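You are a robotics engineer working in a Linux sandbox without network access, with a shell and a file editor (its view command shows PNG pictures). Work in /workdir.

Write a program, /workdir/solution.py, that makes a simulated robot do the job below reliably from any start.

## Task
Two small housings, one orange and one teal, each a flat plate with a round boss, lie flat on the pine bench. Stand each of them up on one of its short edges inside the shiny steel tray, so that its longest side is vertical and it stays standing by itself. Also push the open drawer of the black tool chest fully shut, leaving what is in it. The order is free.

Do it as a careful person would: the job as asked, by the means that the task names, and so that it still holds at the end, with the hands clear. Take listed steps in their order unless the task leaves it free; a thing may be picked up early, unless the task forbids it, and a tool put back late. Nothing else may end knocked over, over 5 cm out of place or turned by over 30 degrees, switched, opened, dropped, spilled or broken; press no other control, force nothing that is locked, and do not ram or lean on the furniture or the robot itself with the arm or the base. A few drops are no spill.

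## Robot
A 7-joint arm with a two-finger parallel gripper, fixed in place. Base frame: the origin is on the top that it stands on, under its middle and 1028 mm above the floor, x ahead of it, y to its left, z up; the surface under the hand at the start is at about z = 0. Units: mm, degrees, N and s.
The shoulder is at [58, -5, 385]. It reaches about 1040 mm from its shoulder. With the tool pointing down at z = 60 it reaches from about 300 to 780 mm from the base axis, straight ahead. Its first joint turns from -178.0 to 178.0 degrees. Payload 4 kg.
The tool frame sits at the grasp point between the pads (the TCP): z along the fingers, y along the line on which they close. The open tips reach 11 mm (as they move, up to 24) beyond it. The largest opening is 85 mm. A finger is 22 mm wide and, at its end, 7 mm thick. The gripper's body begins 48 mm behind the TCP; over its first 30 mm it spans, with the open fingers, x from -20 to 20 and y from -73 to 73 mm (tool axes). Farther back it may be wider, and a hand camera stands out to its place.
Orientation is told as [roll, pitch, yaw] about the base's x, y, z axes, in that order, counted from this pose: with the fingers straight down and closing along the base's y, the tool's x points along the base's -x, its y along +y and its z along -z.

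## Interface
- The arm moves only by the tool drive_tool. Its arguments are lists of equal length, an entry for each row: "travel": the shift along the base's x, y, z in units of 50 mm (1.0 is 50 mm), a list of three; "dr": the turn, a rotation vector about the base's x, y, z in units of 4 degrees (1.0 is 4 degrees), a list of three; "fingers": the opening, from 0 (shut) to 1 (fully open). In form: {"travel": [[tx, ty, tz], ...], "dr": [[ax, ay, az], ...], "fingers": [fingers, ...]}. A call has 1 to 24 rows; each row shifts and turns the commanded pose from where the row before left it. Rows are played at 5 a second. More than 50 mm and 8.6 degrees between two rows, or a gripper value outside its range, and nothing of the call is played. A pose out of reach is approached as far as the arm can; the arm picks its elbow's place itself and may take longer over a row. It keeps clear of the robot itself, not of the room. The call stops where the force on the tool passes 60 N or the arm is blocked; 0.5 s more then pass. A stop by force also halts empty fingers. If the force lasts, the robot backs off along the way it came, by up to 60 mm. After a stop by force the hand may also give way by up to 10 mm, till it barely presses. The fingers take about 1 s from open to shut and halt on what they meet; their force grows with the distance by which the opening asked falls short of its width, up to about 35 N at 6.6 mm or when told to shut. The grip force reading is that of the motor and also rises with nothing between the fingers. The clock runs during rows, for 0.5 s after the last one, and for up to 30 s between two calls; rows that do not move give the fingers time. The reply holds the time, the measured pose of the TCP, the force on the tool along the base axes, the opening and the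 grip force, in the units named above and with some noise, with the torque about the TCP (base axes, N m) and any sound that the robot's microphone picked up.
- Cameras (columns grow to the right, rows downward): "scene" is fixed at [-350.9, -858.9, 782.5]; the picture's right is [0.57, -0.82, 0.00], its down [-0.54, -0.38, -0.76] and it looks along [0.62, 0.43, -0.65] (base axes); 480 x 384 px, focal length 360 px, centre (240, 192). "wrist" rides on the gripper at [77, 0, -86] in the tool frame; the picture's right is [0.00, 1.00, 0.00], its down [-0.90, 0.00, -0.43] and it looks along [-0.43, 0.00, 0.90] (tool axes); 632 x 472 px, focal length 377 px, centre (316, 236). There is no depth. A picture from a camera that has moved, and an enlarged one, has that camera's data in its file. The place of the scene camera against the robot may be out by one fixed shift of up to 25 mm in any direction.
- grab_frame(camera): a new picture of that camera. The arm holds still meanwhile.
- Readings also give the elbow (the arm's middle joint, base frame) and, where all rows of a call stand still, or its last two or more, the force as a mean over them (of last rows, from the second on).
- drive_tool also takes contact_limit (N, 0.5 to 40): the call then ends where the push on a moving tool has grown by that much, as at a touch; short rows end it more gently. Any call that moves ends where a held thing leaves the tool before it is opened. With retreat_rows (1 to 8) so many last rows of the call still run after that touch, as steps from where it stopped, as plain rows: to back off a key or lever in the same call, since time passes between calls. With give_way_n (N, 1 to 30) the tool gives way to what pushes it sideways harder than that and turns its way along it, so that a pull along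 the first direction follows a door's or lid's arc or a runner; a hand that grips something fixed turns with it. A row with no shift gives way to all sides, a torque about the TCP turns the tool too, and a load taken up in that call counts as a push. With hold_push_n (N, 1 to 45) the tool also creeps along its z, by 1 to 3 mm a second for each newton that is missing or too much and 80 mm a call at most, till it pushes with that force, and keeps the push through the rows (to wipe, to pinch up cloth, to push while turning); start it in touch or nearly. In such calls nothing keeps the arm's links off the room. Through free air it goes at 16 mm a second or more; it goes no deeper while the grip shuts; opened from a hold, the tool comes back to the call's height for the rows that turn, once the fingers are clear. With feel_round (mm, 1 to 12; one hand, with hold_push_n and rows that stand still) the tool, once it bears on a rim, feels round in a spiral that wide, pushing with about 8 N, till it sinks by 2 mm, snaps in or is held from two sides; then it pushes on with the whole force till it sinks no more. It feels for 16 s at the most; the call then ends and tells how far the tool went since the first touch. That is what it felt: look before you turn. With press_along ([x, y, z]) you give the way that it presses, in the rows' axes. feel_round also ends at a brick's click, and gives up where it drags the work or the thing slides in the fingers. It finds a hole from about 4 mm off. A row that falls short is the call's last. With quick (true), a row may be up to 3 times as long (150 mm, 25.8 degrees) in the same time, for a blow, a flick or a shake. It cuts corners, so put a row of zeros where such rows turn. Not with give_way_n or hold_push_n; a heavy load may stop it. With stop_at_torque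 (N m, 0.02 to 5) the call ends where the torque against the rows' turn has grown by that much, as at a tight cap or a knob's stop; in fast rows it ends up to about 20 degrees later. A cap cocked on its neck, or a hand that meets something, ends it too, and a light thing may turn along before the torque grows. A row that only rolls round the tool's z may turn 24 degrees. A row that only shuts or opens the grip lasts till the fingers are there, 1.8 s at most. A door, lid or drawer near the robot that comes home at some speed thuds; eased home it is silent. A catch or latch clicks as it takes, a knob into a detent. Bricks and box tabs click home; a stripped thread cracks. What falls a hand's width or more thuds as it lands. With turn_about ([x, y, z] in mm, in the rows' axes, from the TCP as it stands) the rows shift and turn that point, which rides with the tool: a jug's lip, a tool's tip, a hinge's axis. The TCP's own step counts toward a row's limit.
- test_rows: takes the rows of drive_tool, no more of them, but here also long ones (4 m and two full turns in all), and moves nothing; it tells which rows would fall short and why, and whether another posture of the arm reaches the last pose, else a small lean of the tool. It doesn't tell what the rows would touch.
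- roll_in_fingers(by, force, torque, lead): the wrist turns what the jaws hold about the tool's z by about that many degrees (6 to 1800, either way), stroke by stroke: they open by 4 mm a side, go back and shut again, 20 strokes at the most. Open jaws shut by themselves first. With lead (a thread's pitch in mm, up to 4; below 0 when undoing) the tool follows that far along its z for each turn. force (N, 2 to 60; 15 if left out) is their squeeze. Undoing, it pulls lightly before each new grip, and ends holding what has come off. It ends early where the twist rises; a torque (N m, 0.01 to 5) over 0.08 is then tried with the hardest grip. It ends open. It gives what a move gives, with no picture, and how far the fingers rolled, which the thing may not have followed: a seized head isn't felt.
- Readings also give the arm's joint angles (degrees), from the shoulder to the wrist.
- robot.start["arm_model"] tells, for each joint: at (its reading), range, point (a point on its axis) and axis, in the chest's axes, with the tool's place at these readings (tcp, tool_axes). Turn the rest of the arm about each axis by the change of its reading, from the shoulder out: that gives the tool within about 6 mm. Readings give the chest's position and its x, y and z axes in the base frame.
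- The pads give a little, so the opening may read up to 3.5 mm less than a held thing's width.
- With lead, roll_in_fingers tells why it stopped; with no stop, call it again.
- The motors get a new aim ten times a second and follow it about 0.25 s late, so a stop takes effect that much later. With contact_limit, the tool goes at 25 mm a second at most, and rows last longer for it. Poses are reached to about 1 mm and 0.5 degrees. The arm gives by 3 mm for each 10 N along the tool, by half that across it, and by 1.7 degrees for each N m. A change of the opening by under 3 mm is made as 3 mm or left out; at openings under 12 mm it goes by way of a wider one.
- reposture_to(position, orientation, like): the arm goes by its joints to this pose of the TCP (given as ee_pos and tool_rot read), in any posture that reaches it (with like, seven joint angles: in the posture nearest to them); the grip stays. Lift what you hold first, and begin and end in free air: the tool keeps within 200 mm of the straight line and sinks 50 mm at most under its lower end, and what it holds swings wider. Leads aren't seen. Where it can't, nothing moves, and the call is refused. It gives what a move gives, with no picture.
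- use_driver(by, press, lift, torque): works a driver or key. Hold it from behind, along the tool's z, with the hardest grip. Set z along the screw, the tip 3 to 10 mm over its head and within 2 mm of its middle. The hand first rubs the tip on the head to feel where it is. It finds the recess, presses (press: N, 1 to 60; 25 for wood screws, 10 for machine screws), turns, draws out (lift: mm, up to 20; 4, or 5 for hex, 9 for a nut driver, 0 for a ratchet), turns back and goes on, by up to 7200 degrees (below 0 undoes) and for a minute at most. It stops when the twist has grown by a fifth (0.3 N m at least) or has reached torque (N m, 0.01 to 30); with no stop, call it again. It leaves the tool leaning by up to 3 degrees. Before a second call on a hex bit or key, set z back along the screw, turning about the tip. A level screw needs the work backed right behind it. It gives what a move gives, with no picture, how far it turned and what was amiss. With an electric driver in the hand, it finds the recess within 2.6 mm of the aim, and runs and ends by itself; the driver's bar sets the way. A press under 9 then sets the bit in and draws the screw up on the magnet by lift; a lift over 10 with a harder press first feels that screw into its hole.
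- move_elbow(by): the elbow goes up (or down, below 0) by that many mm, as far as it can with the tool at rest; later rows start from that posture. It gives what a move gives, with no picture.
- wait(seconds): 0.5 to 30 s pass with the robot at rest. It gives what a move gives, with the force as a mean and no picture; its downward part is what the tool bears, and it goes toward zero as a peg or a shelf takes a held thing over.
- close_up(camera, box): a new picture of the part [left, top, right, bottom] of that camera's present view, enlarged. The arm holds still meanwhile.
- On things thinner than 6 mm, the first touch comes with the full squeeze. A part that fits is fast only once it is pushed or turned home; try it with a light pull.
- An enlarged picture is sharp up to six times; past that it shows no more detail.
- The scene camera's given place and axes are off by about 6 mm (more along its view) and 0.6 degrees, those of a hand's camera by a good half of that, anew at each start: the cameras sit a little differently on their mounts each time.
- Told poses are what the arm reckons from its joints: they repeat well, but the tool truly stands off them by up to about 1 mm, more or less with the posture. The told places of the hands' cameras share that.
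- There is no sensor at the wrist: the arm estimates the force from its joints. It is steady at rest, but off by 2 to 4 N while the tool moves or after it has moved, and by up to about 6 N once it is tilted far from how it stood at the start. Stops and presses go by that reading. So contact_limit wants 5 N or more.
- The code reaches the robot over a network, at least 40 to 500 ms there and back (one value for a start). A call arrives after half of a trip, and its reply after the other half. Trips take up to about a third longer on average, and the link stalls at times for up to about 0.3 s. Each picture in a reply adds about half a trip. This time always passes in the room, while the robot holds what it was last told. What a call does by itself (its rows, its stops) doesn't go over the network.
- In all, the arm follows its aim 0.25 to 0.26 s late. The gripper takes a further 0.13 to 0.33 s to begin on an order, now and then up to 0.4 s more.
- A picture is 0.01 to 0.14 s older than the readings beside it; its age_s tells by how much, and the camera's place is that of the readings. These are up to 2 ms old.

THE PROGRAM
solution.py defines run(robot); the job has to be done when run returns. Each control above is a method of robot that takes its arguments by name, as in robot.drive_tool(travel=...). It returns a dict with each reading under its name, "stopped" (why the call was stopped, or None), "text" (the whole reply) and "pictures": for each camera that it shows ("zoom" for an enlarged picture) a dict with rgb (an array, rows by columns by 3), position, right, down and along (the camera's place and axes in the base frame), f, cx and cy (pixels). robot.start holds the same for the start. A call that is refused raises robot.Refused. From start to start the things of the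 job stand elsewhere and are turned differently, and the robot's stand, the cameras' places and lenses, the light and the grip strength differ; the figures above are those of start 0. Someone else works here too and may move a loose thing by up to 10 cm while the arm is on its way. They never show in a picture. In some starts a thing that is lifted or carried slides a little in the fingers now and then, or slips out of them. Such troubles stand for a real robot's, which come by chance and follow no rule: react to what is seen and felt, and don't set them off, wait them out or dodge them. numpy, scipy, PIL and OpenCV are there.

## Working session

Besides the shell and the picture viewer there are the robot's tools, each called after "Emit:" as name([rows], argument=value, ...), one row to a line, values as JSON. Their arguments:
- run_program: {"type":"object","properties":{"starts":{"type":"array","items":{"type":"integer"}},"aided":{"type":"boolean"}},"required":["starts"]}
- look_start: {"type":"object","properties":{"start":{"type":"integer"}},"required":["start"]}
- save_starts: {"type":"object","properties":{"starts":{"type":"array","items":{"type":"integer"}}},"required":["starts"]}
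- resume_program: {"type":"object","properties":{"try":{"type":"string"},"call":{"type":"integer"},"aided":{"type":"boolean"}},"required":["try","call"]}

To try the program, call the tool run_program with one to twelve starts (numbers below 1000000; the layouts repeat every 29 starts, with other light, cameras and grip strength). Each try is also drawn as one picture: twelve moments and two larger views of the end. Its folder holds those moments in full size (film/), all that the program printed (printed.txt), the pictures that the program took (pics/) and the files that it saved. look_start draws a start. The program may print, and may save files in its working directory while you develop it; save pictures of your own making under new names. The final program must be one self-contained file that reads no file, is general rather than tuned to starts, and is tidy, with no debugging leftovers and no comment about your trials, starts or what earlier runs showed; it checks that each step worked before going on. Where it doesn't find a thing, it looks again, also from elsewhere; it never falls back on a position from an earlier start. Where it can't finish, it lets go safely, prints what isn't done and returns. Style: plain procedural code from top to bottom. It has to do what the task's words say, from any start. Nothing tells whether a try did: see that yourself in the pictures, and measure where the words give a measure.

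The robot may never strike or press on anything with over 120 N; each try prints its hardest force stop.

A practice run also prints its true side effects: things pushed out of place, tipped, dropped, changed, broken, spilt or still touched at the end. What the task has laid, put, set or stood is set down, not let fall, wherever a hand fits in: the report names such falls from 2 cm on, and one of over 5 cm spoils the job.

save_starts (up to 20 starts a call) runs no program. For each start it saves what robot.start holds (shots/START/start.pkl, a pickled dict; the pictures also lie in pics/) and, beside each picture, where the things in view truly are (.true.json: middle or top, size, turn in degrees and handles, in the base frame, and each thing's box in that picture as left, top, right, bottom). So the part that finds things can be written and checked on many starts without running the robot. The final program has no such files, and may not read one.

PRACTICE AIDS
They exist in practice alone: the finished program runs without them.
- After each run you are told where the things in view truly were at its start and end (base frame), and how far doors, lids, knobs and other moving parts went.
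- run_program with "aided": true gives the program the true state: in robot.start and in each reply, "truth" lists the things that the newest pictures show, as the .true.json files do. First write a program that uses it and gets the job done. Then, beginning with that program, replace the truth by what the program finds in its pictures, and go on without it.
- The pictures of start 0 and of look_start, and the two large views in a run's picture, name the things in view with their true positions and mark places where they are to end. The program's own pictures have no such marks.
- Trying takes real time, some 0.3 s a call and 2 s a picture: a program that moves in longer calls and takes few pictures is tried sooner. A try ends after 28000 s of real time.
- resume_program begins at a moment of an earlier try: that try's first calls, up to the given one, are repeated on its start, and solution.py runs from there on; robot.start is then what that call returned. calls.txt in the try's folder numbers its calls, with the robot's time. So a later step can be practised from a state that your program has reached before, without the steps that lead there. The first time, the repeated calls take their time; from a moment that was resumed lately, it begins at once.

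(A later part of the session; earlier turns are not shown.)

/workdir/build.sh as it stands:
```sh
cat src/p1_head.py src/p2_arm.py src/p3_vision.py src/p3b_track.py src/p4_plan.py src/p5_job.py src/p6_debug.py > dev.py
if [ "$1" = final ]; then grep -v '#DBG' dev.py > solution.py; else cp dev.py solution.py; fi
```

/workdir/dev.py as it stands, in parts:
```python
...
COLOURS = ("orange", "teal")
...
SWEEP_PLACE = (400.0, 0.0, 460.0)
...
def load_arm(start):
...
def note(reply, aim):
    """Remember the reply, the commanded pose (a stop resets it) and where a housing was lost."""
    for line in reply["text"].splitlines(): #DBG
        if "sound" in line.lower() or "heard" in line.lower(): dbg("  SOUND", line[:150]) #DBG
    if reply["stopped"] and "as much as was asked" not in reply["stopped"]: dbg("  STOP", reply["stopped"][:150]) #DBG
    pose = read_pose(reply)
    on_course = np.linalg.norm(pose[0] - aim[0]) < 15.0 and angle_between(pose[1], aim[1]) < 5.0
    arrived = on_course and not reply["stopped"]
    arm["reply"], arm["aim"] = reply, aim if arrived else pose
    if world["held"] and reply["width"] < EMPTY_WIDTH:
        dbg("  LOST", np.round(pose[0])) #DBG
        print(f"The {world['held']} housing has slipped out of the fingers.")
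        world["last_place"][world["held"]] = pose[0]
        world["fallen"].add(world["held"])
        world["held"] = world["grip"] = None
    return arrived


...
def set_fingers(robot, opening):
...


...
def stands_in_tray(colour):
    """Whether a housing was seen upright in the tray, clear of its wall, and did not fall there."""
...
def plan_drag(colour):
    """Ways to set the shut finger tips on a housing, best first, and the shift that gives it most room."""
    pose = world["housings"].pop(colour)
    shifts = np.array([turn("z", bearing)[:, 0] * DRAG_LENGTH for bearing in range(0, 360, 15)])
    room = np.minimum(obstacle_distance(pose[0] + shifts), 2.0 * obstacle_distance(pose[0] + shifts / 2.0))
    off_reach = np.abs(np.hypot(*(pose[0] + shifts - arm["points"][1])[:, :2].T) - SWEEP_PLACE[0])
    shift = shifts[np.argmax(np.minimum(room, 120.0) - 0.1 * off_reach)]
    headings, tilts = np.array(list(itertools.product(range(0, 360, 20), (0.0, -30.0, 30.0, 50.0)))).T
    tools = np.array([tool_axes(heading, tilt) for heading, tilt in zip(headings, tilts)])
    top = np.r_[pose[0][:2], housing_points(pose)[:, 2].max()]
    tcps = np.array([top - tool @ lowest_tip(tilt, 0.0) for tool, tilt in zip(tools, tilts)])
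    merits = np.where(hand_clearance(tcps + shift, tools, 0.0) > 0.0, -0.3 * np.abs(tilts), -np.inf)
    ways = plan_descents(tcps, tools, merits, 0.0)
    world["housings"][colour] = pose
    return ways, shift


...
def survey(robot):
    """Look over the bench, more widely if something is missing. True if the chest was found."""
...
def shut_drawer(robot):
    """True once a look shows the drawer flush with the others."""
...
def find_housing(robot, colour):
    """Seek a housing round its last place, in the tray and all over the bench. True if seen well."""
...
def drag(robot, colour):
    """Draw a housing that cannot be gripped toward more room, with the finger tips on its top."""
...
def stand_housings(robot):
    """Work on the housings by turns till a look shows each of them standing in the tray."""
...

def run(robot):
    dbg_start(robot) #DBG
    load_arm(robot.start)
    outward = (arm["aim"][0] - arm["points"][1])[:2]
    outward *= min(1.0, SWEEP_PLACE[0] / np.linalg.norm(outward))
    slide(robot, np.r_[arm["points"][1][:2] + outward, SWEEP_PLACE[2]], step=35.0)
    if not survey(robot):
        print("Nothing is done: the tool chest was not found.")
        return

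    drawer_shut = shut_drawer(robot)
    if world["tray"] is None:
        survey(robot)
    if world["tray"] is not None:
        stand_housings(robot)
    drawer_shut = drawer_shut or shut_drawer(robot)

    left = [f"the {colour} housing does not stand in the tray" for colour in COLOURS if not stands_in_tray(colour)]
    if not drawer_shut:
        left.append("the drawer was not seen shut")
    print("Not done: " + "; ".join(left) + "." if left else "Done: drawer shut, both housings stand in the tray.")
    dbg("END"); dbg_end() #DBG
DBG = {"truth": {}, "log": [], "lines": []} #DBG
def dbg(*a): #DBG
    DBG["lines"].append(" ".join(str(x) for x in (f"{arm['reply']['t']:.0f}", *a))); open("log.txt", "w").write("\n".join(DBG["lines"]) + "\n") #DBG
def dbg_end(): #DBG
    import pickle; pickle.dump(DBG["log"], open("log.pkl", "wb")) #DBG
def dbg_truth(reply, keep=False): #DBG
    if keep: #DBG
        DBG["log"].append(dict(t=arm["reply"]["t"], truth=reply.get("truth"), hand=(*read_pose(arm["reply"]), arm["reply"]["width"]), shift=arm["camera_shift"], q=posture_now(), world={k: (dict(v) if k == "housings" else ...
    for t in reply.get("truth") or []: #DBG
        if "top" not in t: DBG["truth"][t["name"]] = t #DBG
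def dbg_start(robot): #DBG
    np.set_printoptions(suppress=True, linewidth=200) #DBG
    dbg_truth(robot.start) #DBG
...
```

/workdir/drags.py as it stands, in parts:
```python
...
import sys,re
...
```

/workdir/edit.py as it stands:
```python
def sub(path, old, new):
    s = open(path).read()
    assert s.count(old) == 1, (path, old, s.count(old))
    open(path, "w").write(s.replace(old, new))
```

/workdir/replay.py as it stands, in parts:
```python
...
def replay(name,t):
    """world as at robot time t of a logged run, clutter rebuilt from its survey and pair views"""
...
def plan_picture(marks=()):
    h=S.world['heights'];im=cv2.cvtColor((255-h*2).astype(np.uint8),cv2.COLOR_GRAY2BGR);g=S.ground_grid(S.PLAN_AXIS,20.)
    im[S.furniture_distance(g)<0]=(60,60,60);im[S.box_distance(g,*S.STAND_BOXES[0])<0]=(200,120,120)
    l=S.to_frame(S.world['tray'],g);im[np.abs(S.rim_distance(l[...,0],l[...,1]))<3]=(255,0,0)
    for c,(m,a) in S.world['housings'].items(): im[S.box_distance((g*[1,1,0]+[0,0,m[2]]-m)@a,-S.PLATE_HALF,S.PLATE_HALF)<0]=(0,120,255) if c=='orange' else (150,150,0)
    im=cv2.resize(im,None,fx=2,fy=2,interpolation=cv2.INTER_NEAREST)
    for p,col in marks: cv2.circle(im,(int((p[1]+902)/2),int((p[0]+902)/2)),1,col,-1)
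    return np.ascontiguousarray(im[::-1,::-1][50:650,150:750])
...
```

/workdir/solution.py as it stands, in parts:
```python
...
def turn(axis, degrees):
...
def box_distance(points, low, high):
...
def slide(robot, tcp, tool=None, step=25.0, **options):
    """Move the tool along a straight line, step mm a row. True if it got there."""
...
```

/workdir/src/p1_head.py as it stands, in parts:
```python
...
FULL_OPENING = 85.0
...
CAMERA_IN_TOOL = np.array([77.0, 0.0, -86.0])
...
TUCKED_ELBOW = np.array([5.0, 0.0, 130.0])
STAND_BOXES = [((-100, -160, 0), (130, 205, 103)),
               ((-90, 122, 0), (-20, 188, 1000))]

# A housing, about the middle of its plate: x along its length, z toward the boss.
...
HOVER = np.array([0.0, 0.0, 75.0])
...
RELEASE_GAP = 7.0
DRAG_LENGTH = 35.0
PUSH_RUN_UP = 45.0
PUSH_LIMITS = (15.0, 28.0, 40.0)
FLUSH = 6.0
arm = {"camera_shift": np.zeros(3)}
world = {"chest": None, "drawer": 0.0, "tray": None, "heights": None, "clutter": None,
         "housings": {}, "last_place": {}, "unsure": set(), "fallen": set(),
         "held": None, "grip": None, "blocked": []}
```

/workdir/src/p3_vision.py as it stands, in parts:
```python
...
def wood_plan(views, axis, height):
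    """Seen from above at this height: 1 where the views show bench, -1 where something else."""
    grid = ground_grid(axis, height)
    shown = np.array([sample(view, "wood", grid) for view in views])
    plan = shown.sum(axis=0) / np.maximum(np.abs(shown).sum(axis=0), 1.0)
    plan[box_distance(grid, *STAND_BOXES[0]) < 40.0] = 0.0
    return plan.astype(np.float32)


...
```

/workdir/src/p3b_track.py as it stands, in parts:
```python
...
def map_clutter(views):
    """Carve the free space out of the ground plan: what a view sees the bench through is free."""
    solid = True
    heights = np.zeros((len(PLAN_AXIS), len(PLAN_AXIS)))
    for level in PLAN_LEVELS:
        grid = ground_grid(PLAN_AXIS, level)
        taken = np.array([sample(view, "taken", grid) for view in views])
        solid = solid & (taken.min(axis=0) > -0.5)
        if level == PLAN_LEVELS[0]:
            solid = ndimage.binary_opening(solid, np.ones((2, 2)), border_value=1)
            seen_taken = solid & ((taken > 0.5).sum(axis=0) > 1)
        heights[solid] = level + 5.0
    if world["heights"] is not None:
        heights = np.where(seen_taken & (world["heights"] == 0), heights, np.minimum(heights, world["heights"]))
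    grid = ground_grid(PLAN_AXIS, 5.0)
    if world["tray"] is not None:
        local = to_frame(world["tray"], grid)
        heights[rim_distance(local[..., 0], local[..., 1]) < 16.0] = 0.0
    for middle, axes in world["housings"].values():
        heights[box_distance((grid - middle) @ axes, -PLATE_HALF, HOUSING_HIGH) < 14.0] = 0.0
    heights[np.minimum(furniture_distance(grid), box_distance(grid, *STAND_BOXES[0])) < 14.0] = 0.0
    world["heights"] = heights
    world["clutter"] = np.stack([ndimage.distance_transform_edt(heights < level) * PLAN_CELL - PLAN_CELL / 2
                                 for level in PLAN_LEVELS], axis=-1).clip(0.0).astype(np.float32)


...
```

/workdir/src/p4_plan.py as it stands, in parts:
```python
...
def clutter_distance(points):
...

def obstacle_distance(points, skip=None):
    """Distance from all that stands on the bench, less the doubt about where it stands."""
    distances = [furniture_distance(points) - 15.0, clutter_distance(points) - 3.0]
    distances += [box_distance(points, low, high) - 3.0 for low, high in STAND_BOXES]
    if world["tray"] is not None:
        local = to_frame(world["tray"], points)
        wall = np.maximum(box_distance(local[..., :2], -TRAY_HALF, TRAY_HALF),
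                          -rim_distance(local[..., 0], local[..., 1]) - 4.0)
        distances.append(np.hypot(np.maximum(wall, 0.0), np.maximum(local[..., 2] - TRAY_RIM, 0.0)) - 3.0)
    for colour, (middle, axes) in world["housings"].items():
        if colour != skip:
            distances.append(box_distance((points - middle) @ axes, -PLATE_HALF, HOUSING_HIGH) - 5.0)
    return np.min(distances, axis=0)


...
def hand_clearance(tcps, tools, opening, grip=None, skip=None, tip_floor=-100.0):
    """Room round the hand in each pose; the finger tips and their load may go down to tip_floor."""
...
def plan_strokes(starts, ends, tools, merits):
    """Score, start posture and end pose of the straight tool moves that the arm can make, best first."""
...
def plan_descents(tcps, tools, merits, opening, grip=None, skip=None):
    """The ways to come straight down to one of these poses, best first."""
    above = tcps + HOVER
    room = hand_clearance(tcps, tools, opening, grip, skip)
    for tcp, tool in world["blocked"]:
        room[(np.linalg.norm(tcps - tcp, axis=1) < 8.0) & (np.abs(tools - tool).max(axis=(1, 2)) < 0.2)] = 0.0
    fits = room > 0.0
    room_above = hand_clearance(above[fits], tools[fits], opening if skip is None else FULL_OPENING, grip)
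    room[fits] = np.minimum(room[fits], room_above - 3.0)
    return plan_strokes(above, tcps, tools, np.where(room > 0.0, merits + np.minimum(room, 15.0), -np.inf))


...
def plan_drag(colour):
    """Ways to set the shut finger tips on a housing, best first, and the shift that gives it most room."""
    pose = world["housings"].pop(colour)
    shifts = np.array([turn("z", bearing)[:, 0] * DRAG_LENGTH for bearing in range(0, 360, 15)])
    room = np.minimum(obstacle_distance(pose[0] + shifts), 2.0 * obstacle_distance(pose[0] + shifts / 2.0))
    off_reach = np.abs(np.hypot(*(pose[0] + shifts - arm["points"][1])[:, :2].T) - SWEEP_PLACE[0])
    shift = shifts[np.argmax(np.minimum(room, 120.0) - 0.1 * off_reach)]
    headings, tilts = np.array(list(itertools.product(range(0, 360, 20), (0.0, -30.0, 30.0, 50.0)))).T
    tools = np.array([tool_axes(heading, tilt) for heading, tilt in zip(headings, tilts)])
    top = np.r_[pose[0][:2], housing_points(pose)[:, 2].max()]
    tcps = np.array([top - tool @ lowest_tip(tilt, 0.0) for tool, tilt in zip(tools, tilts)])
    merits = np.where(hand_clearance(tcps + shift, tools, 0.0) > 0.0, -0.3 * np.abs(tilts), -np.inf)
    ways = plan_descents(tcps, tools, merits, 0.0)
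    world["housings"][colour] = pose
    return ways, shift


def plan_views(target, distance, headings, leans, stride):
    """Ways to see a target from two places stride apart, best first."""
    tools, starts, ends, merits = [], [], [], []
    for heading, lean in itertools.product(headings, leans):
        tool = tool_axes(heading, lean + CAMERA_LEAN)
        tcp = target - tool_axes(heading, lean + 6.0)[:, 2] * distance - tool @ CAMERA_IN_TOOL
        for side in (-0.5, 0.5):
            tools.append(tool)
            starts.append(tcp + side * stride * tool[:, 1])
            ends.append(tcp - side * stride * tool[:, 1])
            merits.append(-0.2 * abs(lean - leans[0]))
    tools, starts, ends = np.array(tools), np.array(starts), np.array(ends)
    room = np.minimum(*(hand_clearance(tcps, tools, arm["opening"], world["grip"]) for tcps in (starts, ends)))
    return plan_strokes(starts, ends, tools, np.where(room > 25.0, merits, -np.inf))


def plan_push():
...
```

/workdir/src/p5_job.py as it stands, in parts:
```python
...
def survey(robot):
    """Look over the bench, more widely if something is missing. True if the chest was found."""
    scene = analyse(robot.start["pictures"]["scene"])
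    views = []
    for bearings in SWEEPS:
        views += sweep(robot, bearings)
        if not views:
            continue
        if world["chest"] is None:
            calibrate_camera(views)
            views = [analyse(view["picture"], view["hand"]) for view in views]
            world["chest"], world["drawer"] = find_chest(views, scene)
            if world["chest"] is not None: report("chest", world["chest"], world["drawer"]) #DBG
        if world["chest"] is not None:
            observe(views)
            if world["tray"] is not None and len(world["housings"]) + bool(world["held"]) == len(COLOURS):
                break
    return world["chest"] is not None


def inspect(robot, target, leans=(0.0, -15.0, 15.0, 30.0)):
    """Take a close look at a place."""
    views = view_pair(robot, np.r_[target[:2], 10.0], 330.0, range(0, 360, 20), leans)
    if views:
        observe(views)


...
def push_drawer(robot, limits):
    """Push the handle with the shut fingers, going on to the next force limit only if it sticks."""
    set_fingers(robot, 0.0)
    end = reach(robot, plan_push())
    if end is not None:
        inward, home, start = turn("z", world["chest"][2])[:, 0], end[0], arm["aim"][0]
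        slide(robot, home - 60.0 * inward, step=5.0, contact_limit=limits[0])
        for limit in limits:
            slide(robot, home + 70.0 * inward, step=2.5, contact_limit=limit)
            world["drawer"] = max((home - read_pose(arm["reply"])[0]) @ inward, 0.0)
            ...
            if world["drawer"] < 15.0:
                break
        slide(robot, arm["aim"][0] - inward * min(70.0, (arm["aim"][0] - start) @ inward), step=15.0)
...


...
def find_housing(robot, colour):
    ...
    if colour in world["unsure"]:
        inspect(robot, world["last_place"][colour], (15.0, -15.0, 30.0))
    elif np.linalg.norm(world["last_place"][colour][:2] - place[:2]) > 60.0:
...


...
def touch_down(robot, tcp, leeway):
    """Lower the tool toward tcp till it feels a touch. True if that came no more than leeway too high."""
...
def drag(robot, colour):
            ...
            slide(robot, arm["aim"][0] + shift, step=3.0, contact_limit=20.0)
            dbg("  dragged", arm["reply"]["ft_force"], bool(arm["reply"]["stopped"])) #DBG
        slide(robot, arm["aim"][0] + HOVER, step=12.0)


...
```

View /workdir/v/a.png

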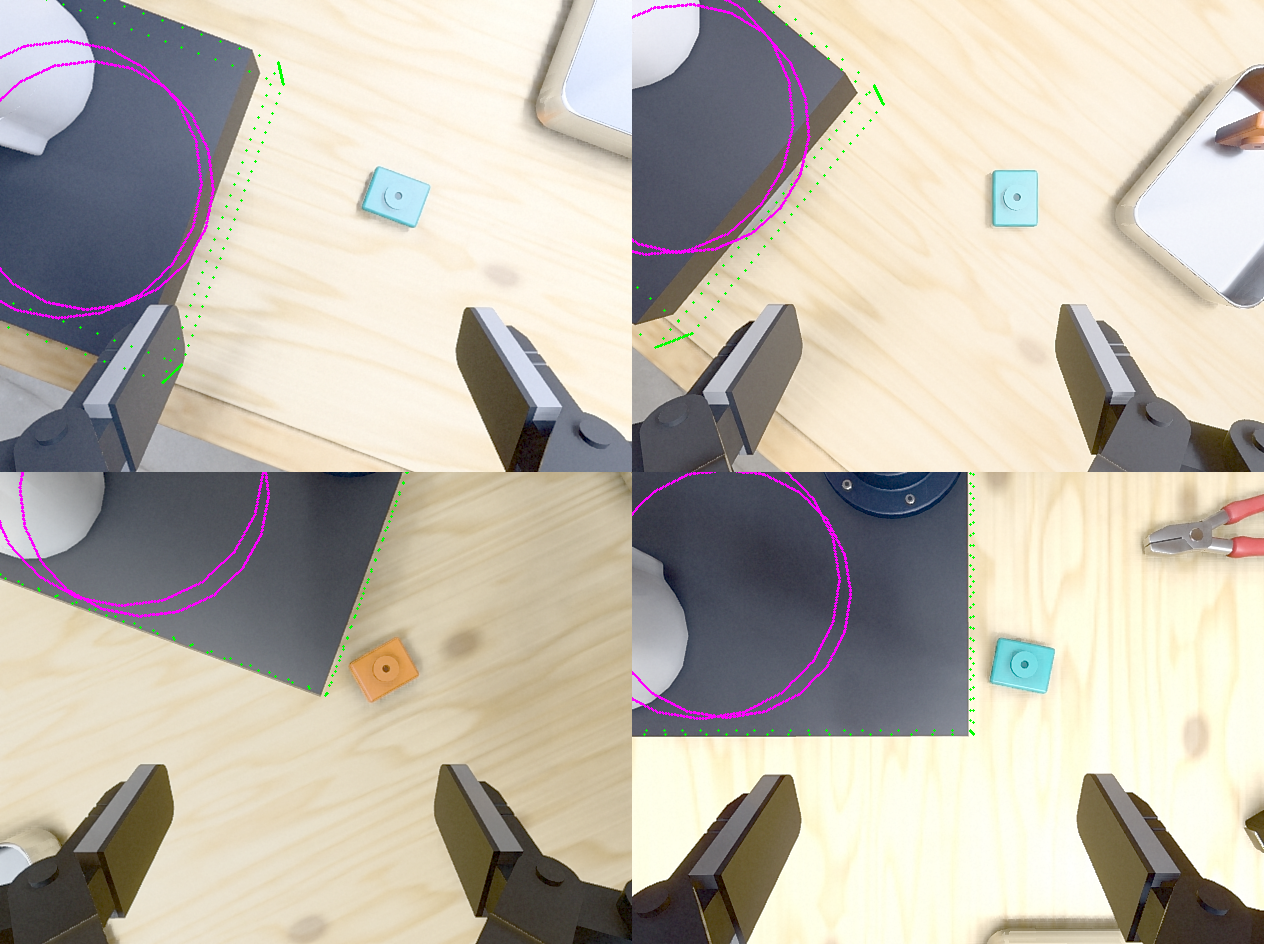

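```bash
cd /workdir && python3 - <<'EOF'
from edit import sub
sub("src/p1_head.py", '''STAND_BOXES = [((-100, -160, 0), (130, 205, 103)),
               ((-90, 122, 0), (-20, 188, 1000))]
''', '''STAND_PLATE = np.array([(-98.0, -133.0, 73.0), (122.0, 216.0, 110.0)])
STAND_POST = np.array([(-90.0, 122.0, 110.0), (-20.0, 188.0, 1000.0)])
STAND_FOOT_RADIUS = 115.0
''')
sub("src/p3_vision.py", "plan[box_distance(grid, *STAND_BOXES[0]) < 40.0] = 0.0", "plan[box_distance(grid[..., :2], *STAND_PLATE[:, :2]) < 50.0] = 0.0")
sub("src/p3b_track.py", "box_distance(grid, *STAND_BOXES[0])) < 14.0]", "box_distance(grid[..., :2], *STAND_PLATE[:, :2])) < 14.0]")
sub("src/p4_plan.py", '''def obstacle_distance(points, skip=None):''', '''def stand_distance(points):
    """Distance from the robot's stand: a plate that overhangs its round foot and bears a post."""
    foot = np.maximum(np.hypot(points[..., 0], points[..., 1]) - STAND_FOOT_RADIUS, points[..., 2] - STAND_PLATE[0, 2])
    return np.min([foot, box_distance(points, *STAND_PLATE), box_distance(points, *STAND_POST)], axis=0)


def obstacle_distance(points, skip=None):''')
sub("src/p4_plan.py", '''clutter_distance(points) - 3.0]
    distances += [box_distance(points, low, high) - 3.0 for low, high in STAND_BOXES]
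''', '''clutter_distance(points) - 3.0, stand_distance(points) - 3.0]
''')
sub("src/p4_plan.py", '''    fits = room > 0.0
    room_above = hand_clearance(above[fits], tools[fits], opening if skip is None else FULL_OPENING, grip)
    room[fits] = np.minimum(room[fits], room_above - 3.0)
''', '''    fits = room > 0.0
    room_midway = hand_clearance(tcps[fits] + HOVER / 2.0, tools[fits], opening, grip, skip)
    room_above = hand_clearance(above[fits], tools[fits], opening if skip is None else FULL_OPENING, grip)
    room[fits] = np.min([room[fits], room_midway, room_above - 3.0], axis=0)
''')
sub("src/p4_plan.py", "itertools.product(range(0, 360, 20), (0.0, -30.0, 30.0, 50.0))", "itertools.product(range(0, 360, 15), DRAG_TILTS)")
sub("src/p1_head.py", "DRAG_LENGTH = 35.0\n", "DRAG_LENGTH = 35.0\nDRAG_TILTS = (-45.0, -30.0, 0.0, 30.0, 45.0, 55.0, 65.0)\n")
sub("src/p4_plan.py", '''    merits = np.where(hand_clearance(tcps + shift, tools, 0.0) > 0.0, -0.3 * np.abs(tilts), -np.inf)
    ways = plan_descents(tcps, tools, merits, 0.0)
''', '''    run_up = [0.0, 0.0, 14.0] - 70.0 * tools[:, :, 2]
    room = np.min([hand_clearance(tcps + back * run_up + onward * shift, tools, 0.0)
                   for back in (0.0, 0.25, 0.5, 1.0) for onward in (0.0, 1.0)], axis=0)
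    merits = np.where(room > 0.0, np.minimum(room, 15.0) - 0.3 * np.abs(tilts), -np.inf)
    ways = plan_strokes(tcps + run_up, tcps, tools, merits)
''')
sub("src/p4_plan.py", '''    room = np.minimum(*(hand_clearance(tcps, tools, arm["opening"], world["grip"]) for tcps in (starts, ends)))
    return plan_strokes(starts, ends, tools, np.where(room > 25.0, merits, -np.inf))''',
'''    room = np.minimum(*(hand_clearance(tcps, tools, arm["opening"], world["grip"]) for tcps in (starts, ends)))
    sights = np.linspace(target, np.array([starts, ends]) + tools @ CAMERA_IN_TOOL, 30)
    merits += np.minimum(box_distance(sights, *STAND_PLATE).min(axis=(0, 1)), 30.0)
    return plan_strokes(starts, ends, tools, np.where(room > 25.0, merits, -np.inf))''')
sub("src/p5_job.py", "leans=(0.0, -15.0, 15.0, 30.0)):", "leans=(0.0, -15.0, 15.0, 30.0, 45.0)):")
sub("src/p5_job.py", "(15.0, -15.0, 30.0))", "(15.0, -15.0, 30.0, 45.0))")
sub("src/p5_job.py", '''    if end is not None:
        if touch_down(robot, end[0], 8.0):''', '''    if end is not None:
        way_back = arm["aim"][0] - end[0]
        if touch_down(robot, end[0], 8.0):''')
sub("src/p5_job.py", '''bool(arm["reply"]["stopped"])) #DBG
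        slide(robot, arm["aim"][0] + HOVER, step=12.0)''', '''bool(arm["reply"]["stopped"])) #DBG
        slide(robot, arm["aim"][0] + way_back, step=12.0)''')
sub("replay.py", "S.box_distance(g,*S.STAND_BOXES[0])<0", "S.box_distance(g[...,:2],*S.STAND_PLATE[:,:2])<0")
EOF
sh build.sh; python3 lint.py solution.py | tail -7; cp v/solution_018.py solution.py; head -5 t2.py
cat > t41.py <<'EOF'
from replay import *
import time
replay('017_start9',76);S.arm['opening']=0.;S.world['housings'].pop('teal',None)
for y in range(280,-220,-30):
    row=''
    for x in range(30,201,20):
        if np.hypot(x,y)<135: row+='  o  ';continue
        S.world['housings']['orange']=(np.array([x,y,7.]),S.turn('z',47.))
        ways,shift=S.plan_drag('orange');views=S.plan_views(np.array([x,y,10.]),330.,range(0,360,20),(0.,-15.,15.,30.,45.),130.)
        lean=round(np.degrees(np.arcsin(views[0][2][1][2,0]))-25.5) if views else -9
        row+=(f"{round(np.degrees(np.arcsin(ways[0][2][1][2,0]))):3d}" if ways else '  X')+f"{'abcde'[(lean+15)//15] if views else '?'} "
    print(f'{y:5d}',row)
EOF
timeout 550 python3 t41.py
```

```text
undefined set()
unused ['run']
dup set()
dbg_end unbound {'pickle'}
dbg_route unbound {'pickle'}
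long []
from truth import *
import dev as S, cv2, time
from mont import mont
def hand_of(c,w=85):
    Rc=np.array([c['right'],c['down'],c['along']]).T
  280  30b  30b  30b  30b -30b -30b -30b -45b -30c 
  250  30b -30b -30b -30b  30b  30c  30b -30b  30b 
  220  55c -45b -45c -45e -45d  45c  30b  30b  30b 
  190   Xc  65e  65e  65e  65d  45c  30b  30b  30b 
  160   Xe   Xe   Xe  65e  65d  45c  30b  30b  30b 
  130   o    Xe   Xe  65d  65d  45c  30b  30b  30b 
  100   o    o    o    o   65d  45c  30b  30b  30b 
   70   o    o    o    o    o   55c  45b  30b  30b 
   40   o    o    o    o    o    Xc  45c  45b  30b 
   10   o    o    o    o    o    o    Xc -45c  30b 
  -20   o    o    o    o    o    o    Xc -45b  30b 
  -50   o    o    o    o    o    Xc -45c -30b  30b 
  -80   o    o    o    o   55e -45c -45b  30b  30b 
 -110   o    o    o   65e  65e -45c  30b -30b -30b 
 -140 -45d -45d -45d -45c -45d -45c -30b -30b -30b 
 -170 -30b -30c -30c -30b -30b -30b -30b -30b -30b 
 -200 -30b -30b -30b -30b -30b -30b -30b -30b -30b 
```

```bash
cd /workdir && cat > mkchaos2.py <<'EOF'
s=open('dev.py').read()
line='    shift = shifts[np.argmax(np.minimum(room, 120.0) - 0.1 * off_reach)]\n'
assert s.count(line)==1
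s=s.replace(line,line+'    shift = DBG.get("shift", shift)\n')
s+='''

def run(robot):
    dbg_start(robot)
    load_arm(robot.start)
    outward = (arm["aim"][0] - arm["points"][1])[:2]
    outward *= min(1.0, SWEEP_PLACE[0] / np.linalg.norm(outward))
    slide(robot, np.r_[arm["points"][1][:2] + outward, SWEEP_PLACE[2]], step=35.0)
    survey(robot)
    shut_drawer(robot)
    targets = np.array([[108, 188, 7], [112, 125, 7], [105, -118, 7], [65, 208, 7], [60, -140, 7]], float)
    for colour in COLOURS:
        for _ in range(7):
            if not find_housing(robot, colour):
                break
            middle = world["housings"][colour][0]
            target = min(targets, key=lambda t: np.linalg.norm(t - middle))
            way = (target - middle) * [1, 1, 0]
            dbg("TOSS", colour, np.round(middle), target)
            if np.linalg.norm(way) < 9:
                break
            DBG["shift"] = way * min(1, 75 / np.linalg.norm(way))
            drag(robot, colour)
            world["last_place"][colour] = middle + DBG.pop("shift")
            set_fingers(robot, FULL_OPENING)
        targets = targets[np.linalg.norm(targets - target, axis=1) > 10]
    world["housings"].clear()
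    for colour in COLOURS:
        world["last_place"][colour] = np.array([350.0, 0.0, 7.0])
    dbg("TOSS recover")
    stand_housings(robot)
    dbg("TOSS end", [stands_in_tray(c) for c in COLOURS])
    dbg("END"); dbg_end()
'''
s=s.replace('print(f"','(f"')
open('solution.py','w').write(s)
EOF
python3 mkchaos2.py
```

```text
(no output)
```

Emit:
run_program(starts=[9,3,2], aided=true)

```text
start 9: the program ran to its end; ended at 580 s after 235 calls; force stops 0; side effects: none; picture: runs/019_start9/film.png
truly, at the start (base frame, mm): orange printed housing middle [295.0, 231.0, 10.0], turned -21.0 degrees; screw tray top [445.0, 7.0, 4.0], turned -135.0 degrees; teal printed housing middle [265.0, 128.0, 10.0], turned 10.0 degrees; tool chest tape drawer middle [787.0, -316.0, 38.0], slid to 120.0 (shut 0.0, open 242.0); tape measure middle [459.0, 248.0, 33.0], turned -105.0 degrees; screw tray middle [445.0, 7.0, 20.0], turned -135.0 degrees
truly, at the end (base frame, mm): orange printed housing middle [476.0, 38.0, 29.0], turned 39.0 degrees; screw tray top [445.0, 7.0, 4.0], turned -135.0 degrees; teal printed housing middle [417.0, -19.0, 29.0], turned 60.0 degrees; tool chest tape drawer middle [872.0, -231.0, 38.0], slid to 0.0 (shut 0.0, open 242.0); screw tray middle [445.0, 7.0, 20.0], turned -135.0 degrees; tape measure middle [459.0, 248.0, 33.0], turned -105.0 degrees; pliers middle [248.0, 400.0, 8.0], turned -125.0 degrees
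truly, parts that move: tool chest tape drawer slides from 0 (shut) to 242 (open) mm: 120 at the start, -0 to 120 on the way, 0 at the end; tool chest wrench drawer slides from 0 (shut) to 242 (open) mm: 0 at the start, 0 to 0 on the way, 0 at the end; tool chest bit drawer slides from 0 (shut) to 242 (open) mm: 0 at the start, 0 to 0 on the way, 0 at the end; tool chest socket drawer slides from 0 (shut) to 242 (open) mm: 0 at the start, 0 to 0 on the way, 0 at the end; tool chest driver drawer slides from 0 (shut) to 242 (open) mm: 0 at the start, 0 to 0 on the way, 0 at the end; tool chest lid turns from 0 (shut) to 80 (open) degrees: -0 at the start, -0 to -0 on the way, -0 at the end

start 3: the program ran to its end; ended at 532 s after 229 calls; force stops 0; side effects: none; picture: runs/019_start3/film.png
truly, at the start (base frame, mm): orange printed housing middle [236.0, -157.0, 10.0], turned 171.0 degrees; screw tray top [270.0, -410.0, 4.0], turned 180.0 degrees; teal printed housing middle [146.0, -271.0, 10.0], turned 40.0 degrees; tool chest tape drawer middle [283.0, -880.0, 38.0], slid to 120.0 (shut 0.0, open 242.0); tape measure middle [450.0, -250.0, 33.0], turned -150.0 degrees; screw tray middle [270.0, -410.0, 20.0], turned 180.0 degrees; red tape roll middle [241.0, -610.0, 30.0], turned -88.0 degrees
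truly, at the end (base frame, mm): orange printed housing middle [309.0, -412.0, 29.0], turned 22.0 degrees; screw tray top [270.0, -410.0, 4.0], turned 180.0 degrees; teal printed housing middle [228.0, -411.0, 29.0], turned 169.0 degrees; tool chest tape drawer middle [403.0, -880.0, 38.0], slid to 0.0 (shut 0.0, open 242.0); screw tray middle [270.0, -410.0, 20.0], turned 180.0 degrees; tape measure middle [450.0, -250.0, 33.0], turned -150.0 degrees
truly, parts that move: tool chest tape drawer slides from 0 (shut) to 242 (open) mm: 120 at the start, -0 to 120 on the way, 0 at the end; tool chest wrench drawer slides from 0 (shut) to 242 (open) mm: 0 at the start, 0 to 0 on the way, 0 at the end; tool chest bit drawer slides from 0 (shut) to 242 (open) mm: 0 at the start, 0 to 0 on the way, 0 at the end; tool chest socket drawer slides from 0 (shut) to 242 (open) mm: 0 at the start, 0 to 0 on the way, 0 at the end; tool chest driver drawer slides from 0 (shut) to 242 (open) mm: 0 at the start, 0 to 0 on the way, 0 at the end

start 2: the program ran to its end; ended at 527 s after 239 calls; force stops 0; side effects: none; picture: runs/019_start2/film.png
truly, at the start (base frame, mm): orange printed housing middle [78.0, 260.0, 10.0], turned 140.0 degrees; teal printed housing middle [529.0, 144.0, 10.0], turned -171.0 degrees; tool chest tape drawer middle [752.0, -280.0, 38.0], slid to 120.0 (shut 0.0, open 242.0); screw tray middle [410.0, 43.0, 20.0], turned -135.0 degrees; red tape roll middle [531.0, -119.0, 30.0], turned -43.0 degrees; tape measure middle [424.0, 283.0, 33.0], turned -105.0 degrees; tool chest lid middle [877.0, -155.0, 362.0], turned to -0.0 degrees (shut 0.0, open 80.0); orange tape roll middle [582.0, -180.0, 30.0], turned -46.0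 degrees; tool chest socket drawer middle [841.0, -191.0, 254.0], slid to 0.0 (shut 0.0, open 242.0); tool chest wrench drawer middle [841.0, -191.0, 204.0], slid to 0.0 (shut 0.0, open 242.0); tool chest bit drawer middle [841.0, -191.0, 154.0], slid to 0.0 (shut 0.0, open 242.0)
truly, at the end (base frame, mm): orange printed housing middle [441.0, 68.0, 29.0], turned 84.0 degrees; screw tray top [410.0, 43.0, 4.0], turned -135.0 degrees; teal printed housing middle [380.0, 12.0, 29.0], turned 21.0 degrees; tool chest tape drawer middle [837.0, -195.0, 38.0], slid to 0.0 (shut 0.0, open 242.0); screw tray middle [410.0, 43.0, 20.0], turned -135.0 degrees; tape measure middle [424.0, 283.0, 33.0], turned -105.0 degrees
truly, parts that move: tool chest tape drawer slides from 0 (shut) to 242 (open) mm: 120 at the start, -0 to 120 on the way, 0 at the end; tool chest lid turns from 0 (shut) to 80 (open) degrees: -0 at the start, -0 to -0 on the way, -0 at the end; tool chest socket drawer slides from 0 (shut) to 242 (open) mm: 0 at the start, 0 to 0 on the way, 0 at the end; tool chest wrench drawer slides from 0 (shut) to 242 (open) mm: 0 at the start, 0 to 0 on the way, 0 at the end; tool chest bit drawer slides from 0 (shut) to 242 (open) mm: 0 at the start, 0 to 0 on the way, 0 at the end; tool chest driver drawer slides from 0 (shut) to 242 (open) mm: 0 at the start, 0 to 0 on the way, 0 at the end
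```

```bash
cd /workdir; for d in runs/019*; do echo "== $d"; grep -E "TOSS" $d/log.txt | tr -s ' ' | cut -c1-45 | tr '\n' '|' | cut -c1-500; echo; sed -n '/TOSS recover/,$p' $d/log.txt | grep -E "DRAG|take|LOST|REFUSED|not |STOP" | tr -s ' ' | cut -c1-50 | tr '\n' '|' | cut -c1-700; echo; done; python3 drags.py runs/019* | cut -d'|' -f1,2 | tr -s ' ' | awk '{print}' | tail -32 | cut -c1-90
```

```text
== runs/019_start2
79 TOSS orange [ 76. 261. 7.] [ 65. 208. 7.]|124 TOSS orange [ 64. 208. 7.] [ 65. 208. 7.]|145 TOSS teal [526. 142. 7.] [112. 125. 7.]|163 TOSS teal [526. 142. 7.] [112. 125. 7.]|180 TOSS teal [526. 142. 7.] [112. 125. 7.]|198 TOSS teal [526. 142. 7.] [112. 125. 7.]|216 TOSS teal [526. 142. 7.] [112. 125. 7.]|233 TOSS teal [526. 143. 7.] [112. 125. 7.]|250 TOSS teal [526. 142. 7.] [112. 125. 7.]|258 TOSS recover|527 TOSS end [np.True_, np.True_]|

315 DRAG orange 17 [ 0. 35. 0.] 65|362 take orange 40.0 11.0 55|424 take teal 40.0 11.0 0|478 take teal 40.0 11.0 45|

== runs/019_start3
79 TOSS orange [ 237. -157. 7.] [ 105. -118. |111 TOSS orange [ 165. -135. 7.] [ 105. -118.|145 TOSS orange [ 142. -201. 7.] [ 105. -118.|178 TOSS orange [ 113. -132. 7.] [ 105. -118.|204 TOSS orange [ 105. -118. 7.] [ 105. -118.|210 TOSS teal [ 147. -271. 7.] [ 60. -140. 7.|242 TOSS teal [ 104. -209. 7.] [ 60. -140. 7.|276 TOSS teal [ 64. -146. 7.] [ 60. -140. 7.]|276 TOSS recover|531 TOSS end [np.True_, np.True_]|

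336 DRAG orange 31 [34. 9. 0.] 65|367 take orange 40.0 11.0 55|446 DRAG teal 91 [ 9. -34. 0.] -45|480 take teal 40.0 11.0 55|

== runs/019_start9
82 TOSS orange [294. 230. 7.] [108. 188. 7.]|115 TOSS orange [222. 212. 7.] [108. 188. 7.]|148 TOSS orange [149. 197. 7.] [108. 188. 7.]|179 TOSS orange [108. 188. 7.] [108. 188. 7.]|186 TOSS teal [264. 127. 7.] [112. 125. 7.]|219 TOSS teal [190. 126. 7.] [112. 125. 7.]|257 TOSS teal [114. 126. 7.] [112. 125. 7.]|257 TOSS recover|579 TOSS end [np.True_, np.True_]|

325 DRAG orange 28 [ 0. 35. 0.] 65|358 take orange 50.0 11.0 55|429 take orange 40.0 11.0 55|500 DRAG teal 31 [34. 9. 0.] 65|527 take teal 40.0 11.0 55|

_start2 93 DRAG orange 13 [-11. -53. 0.] -45 | moved [-12. -52. 0.] tilt 0 0 
_start2 315 DRAG orange 17 [ 0. 35. 0.] 65 | moved [97. -2. 0.] tilt 0 0 
_start3 87 DRAG orange 140 [-72. 21. 0.] 30 | moved [-73. 21. 0.] tilt 0 0 
_start3 120 DRAG orange 29 [-60. 17. 0.] 55 | moved [-22. -64. 0.] tilt 0 0 
_start3 154 DRAG orange 101 [-31. 68. 0.] 55 | moved [-29. 67. 0.] tilt 0 0 
_start3 185 DRAG orange 48 [-8. 14. 0.] 55 | moved [-8. 13. 0.] tilt 0 0 
_start3 218 DRAG teal 213 [-41. 63. 0.] 30 | moved [-42. 63. 0.] tilt 0 0 
_start3 251 DRAG teal 74 [-41. 63. 0.] 30 | moved [-41. 61. 0.] tilt 0 0 
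_start3 336 DRAG orange 31 [34. 9. 0.] 65 | moved [34. 8. 0.] tilt 0 0 
_start3 446 DRAG teal 91 [ 9. -34. 0.] -45 | moved [ 9. -33. 0.] tilt 0 0 
_start9 90 DRAG orange 128 [-73. -16. 0.] 30 | moved [-73. -17. 0.] tilt 0 0 
_start9 123 DRAG orange 51 [-73. -16. 0.] 30 | moved [-73. -16. 0.] tilt 0 0 
_start9 157 DRAG orange 15 [-41. -9. 0.] 55 | moved [-40. -8. 0.] tilt 0 0 
_start9 195 DRAG teal 160 [-75. -1. 0.] 30 | moved [-75. 0. 0.] tilt 0 0 
_start9 232 DRAG teal 27 [-75. -1. 0.] 55 | moved [-75. -1. 0.] tilt 0 0 
_start9 325 DRAG orange 28 [ 0. 35. 0.] 65 | moved [ 0. 34. 0.] tilt 0 0 
_start9 500 DRAG teal 31 [34. 9. 0.] 65 | moved [34. 10. 0.] tilt 0 0 
```

```bash
cd /workdir && sh build.sh final && python3 lint.py solution.py && grep -c -i -E "dbg|truth|pickle" solution.py; cp solution.py v/solution_020.py
```

```text
undefined set()
unused ['run']
dup set()
long []
0
```

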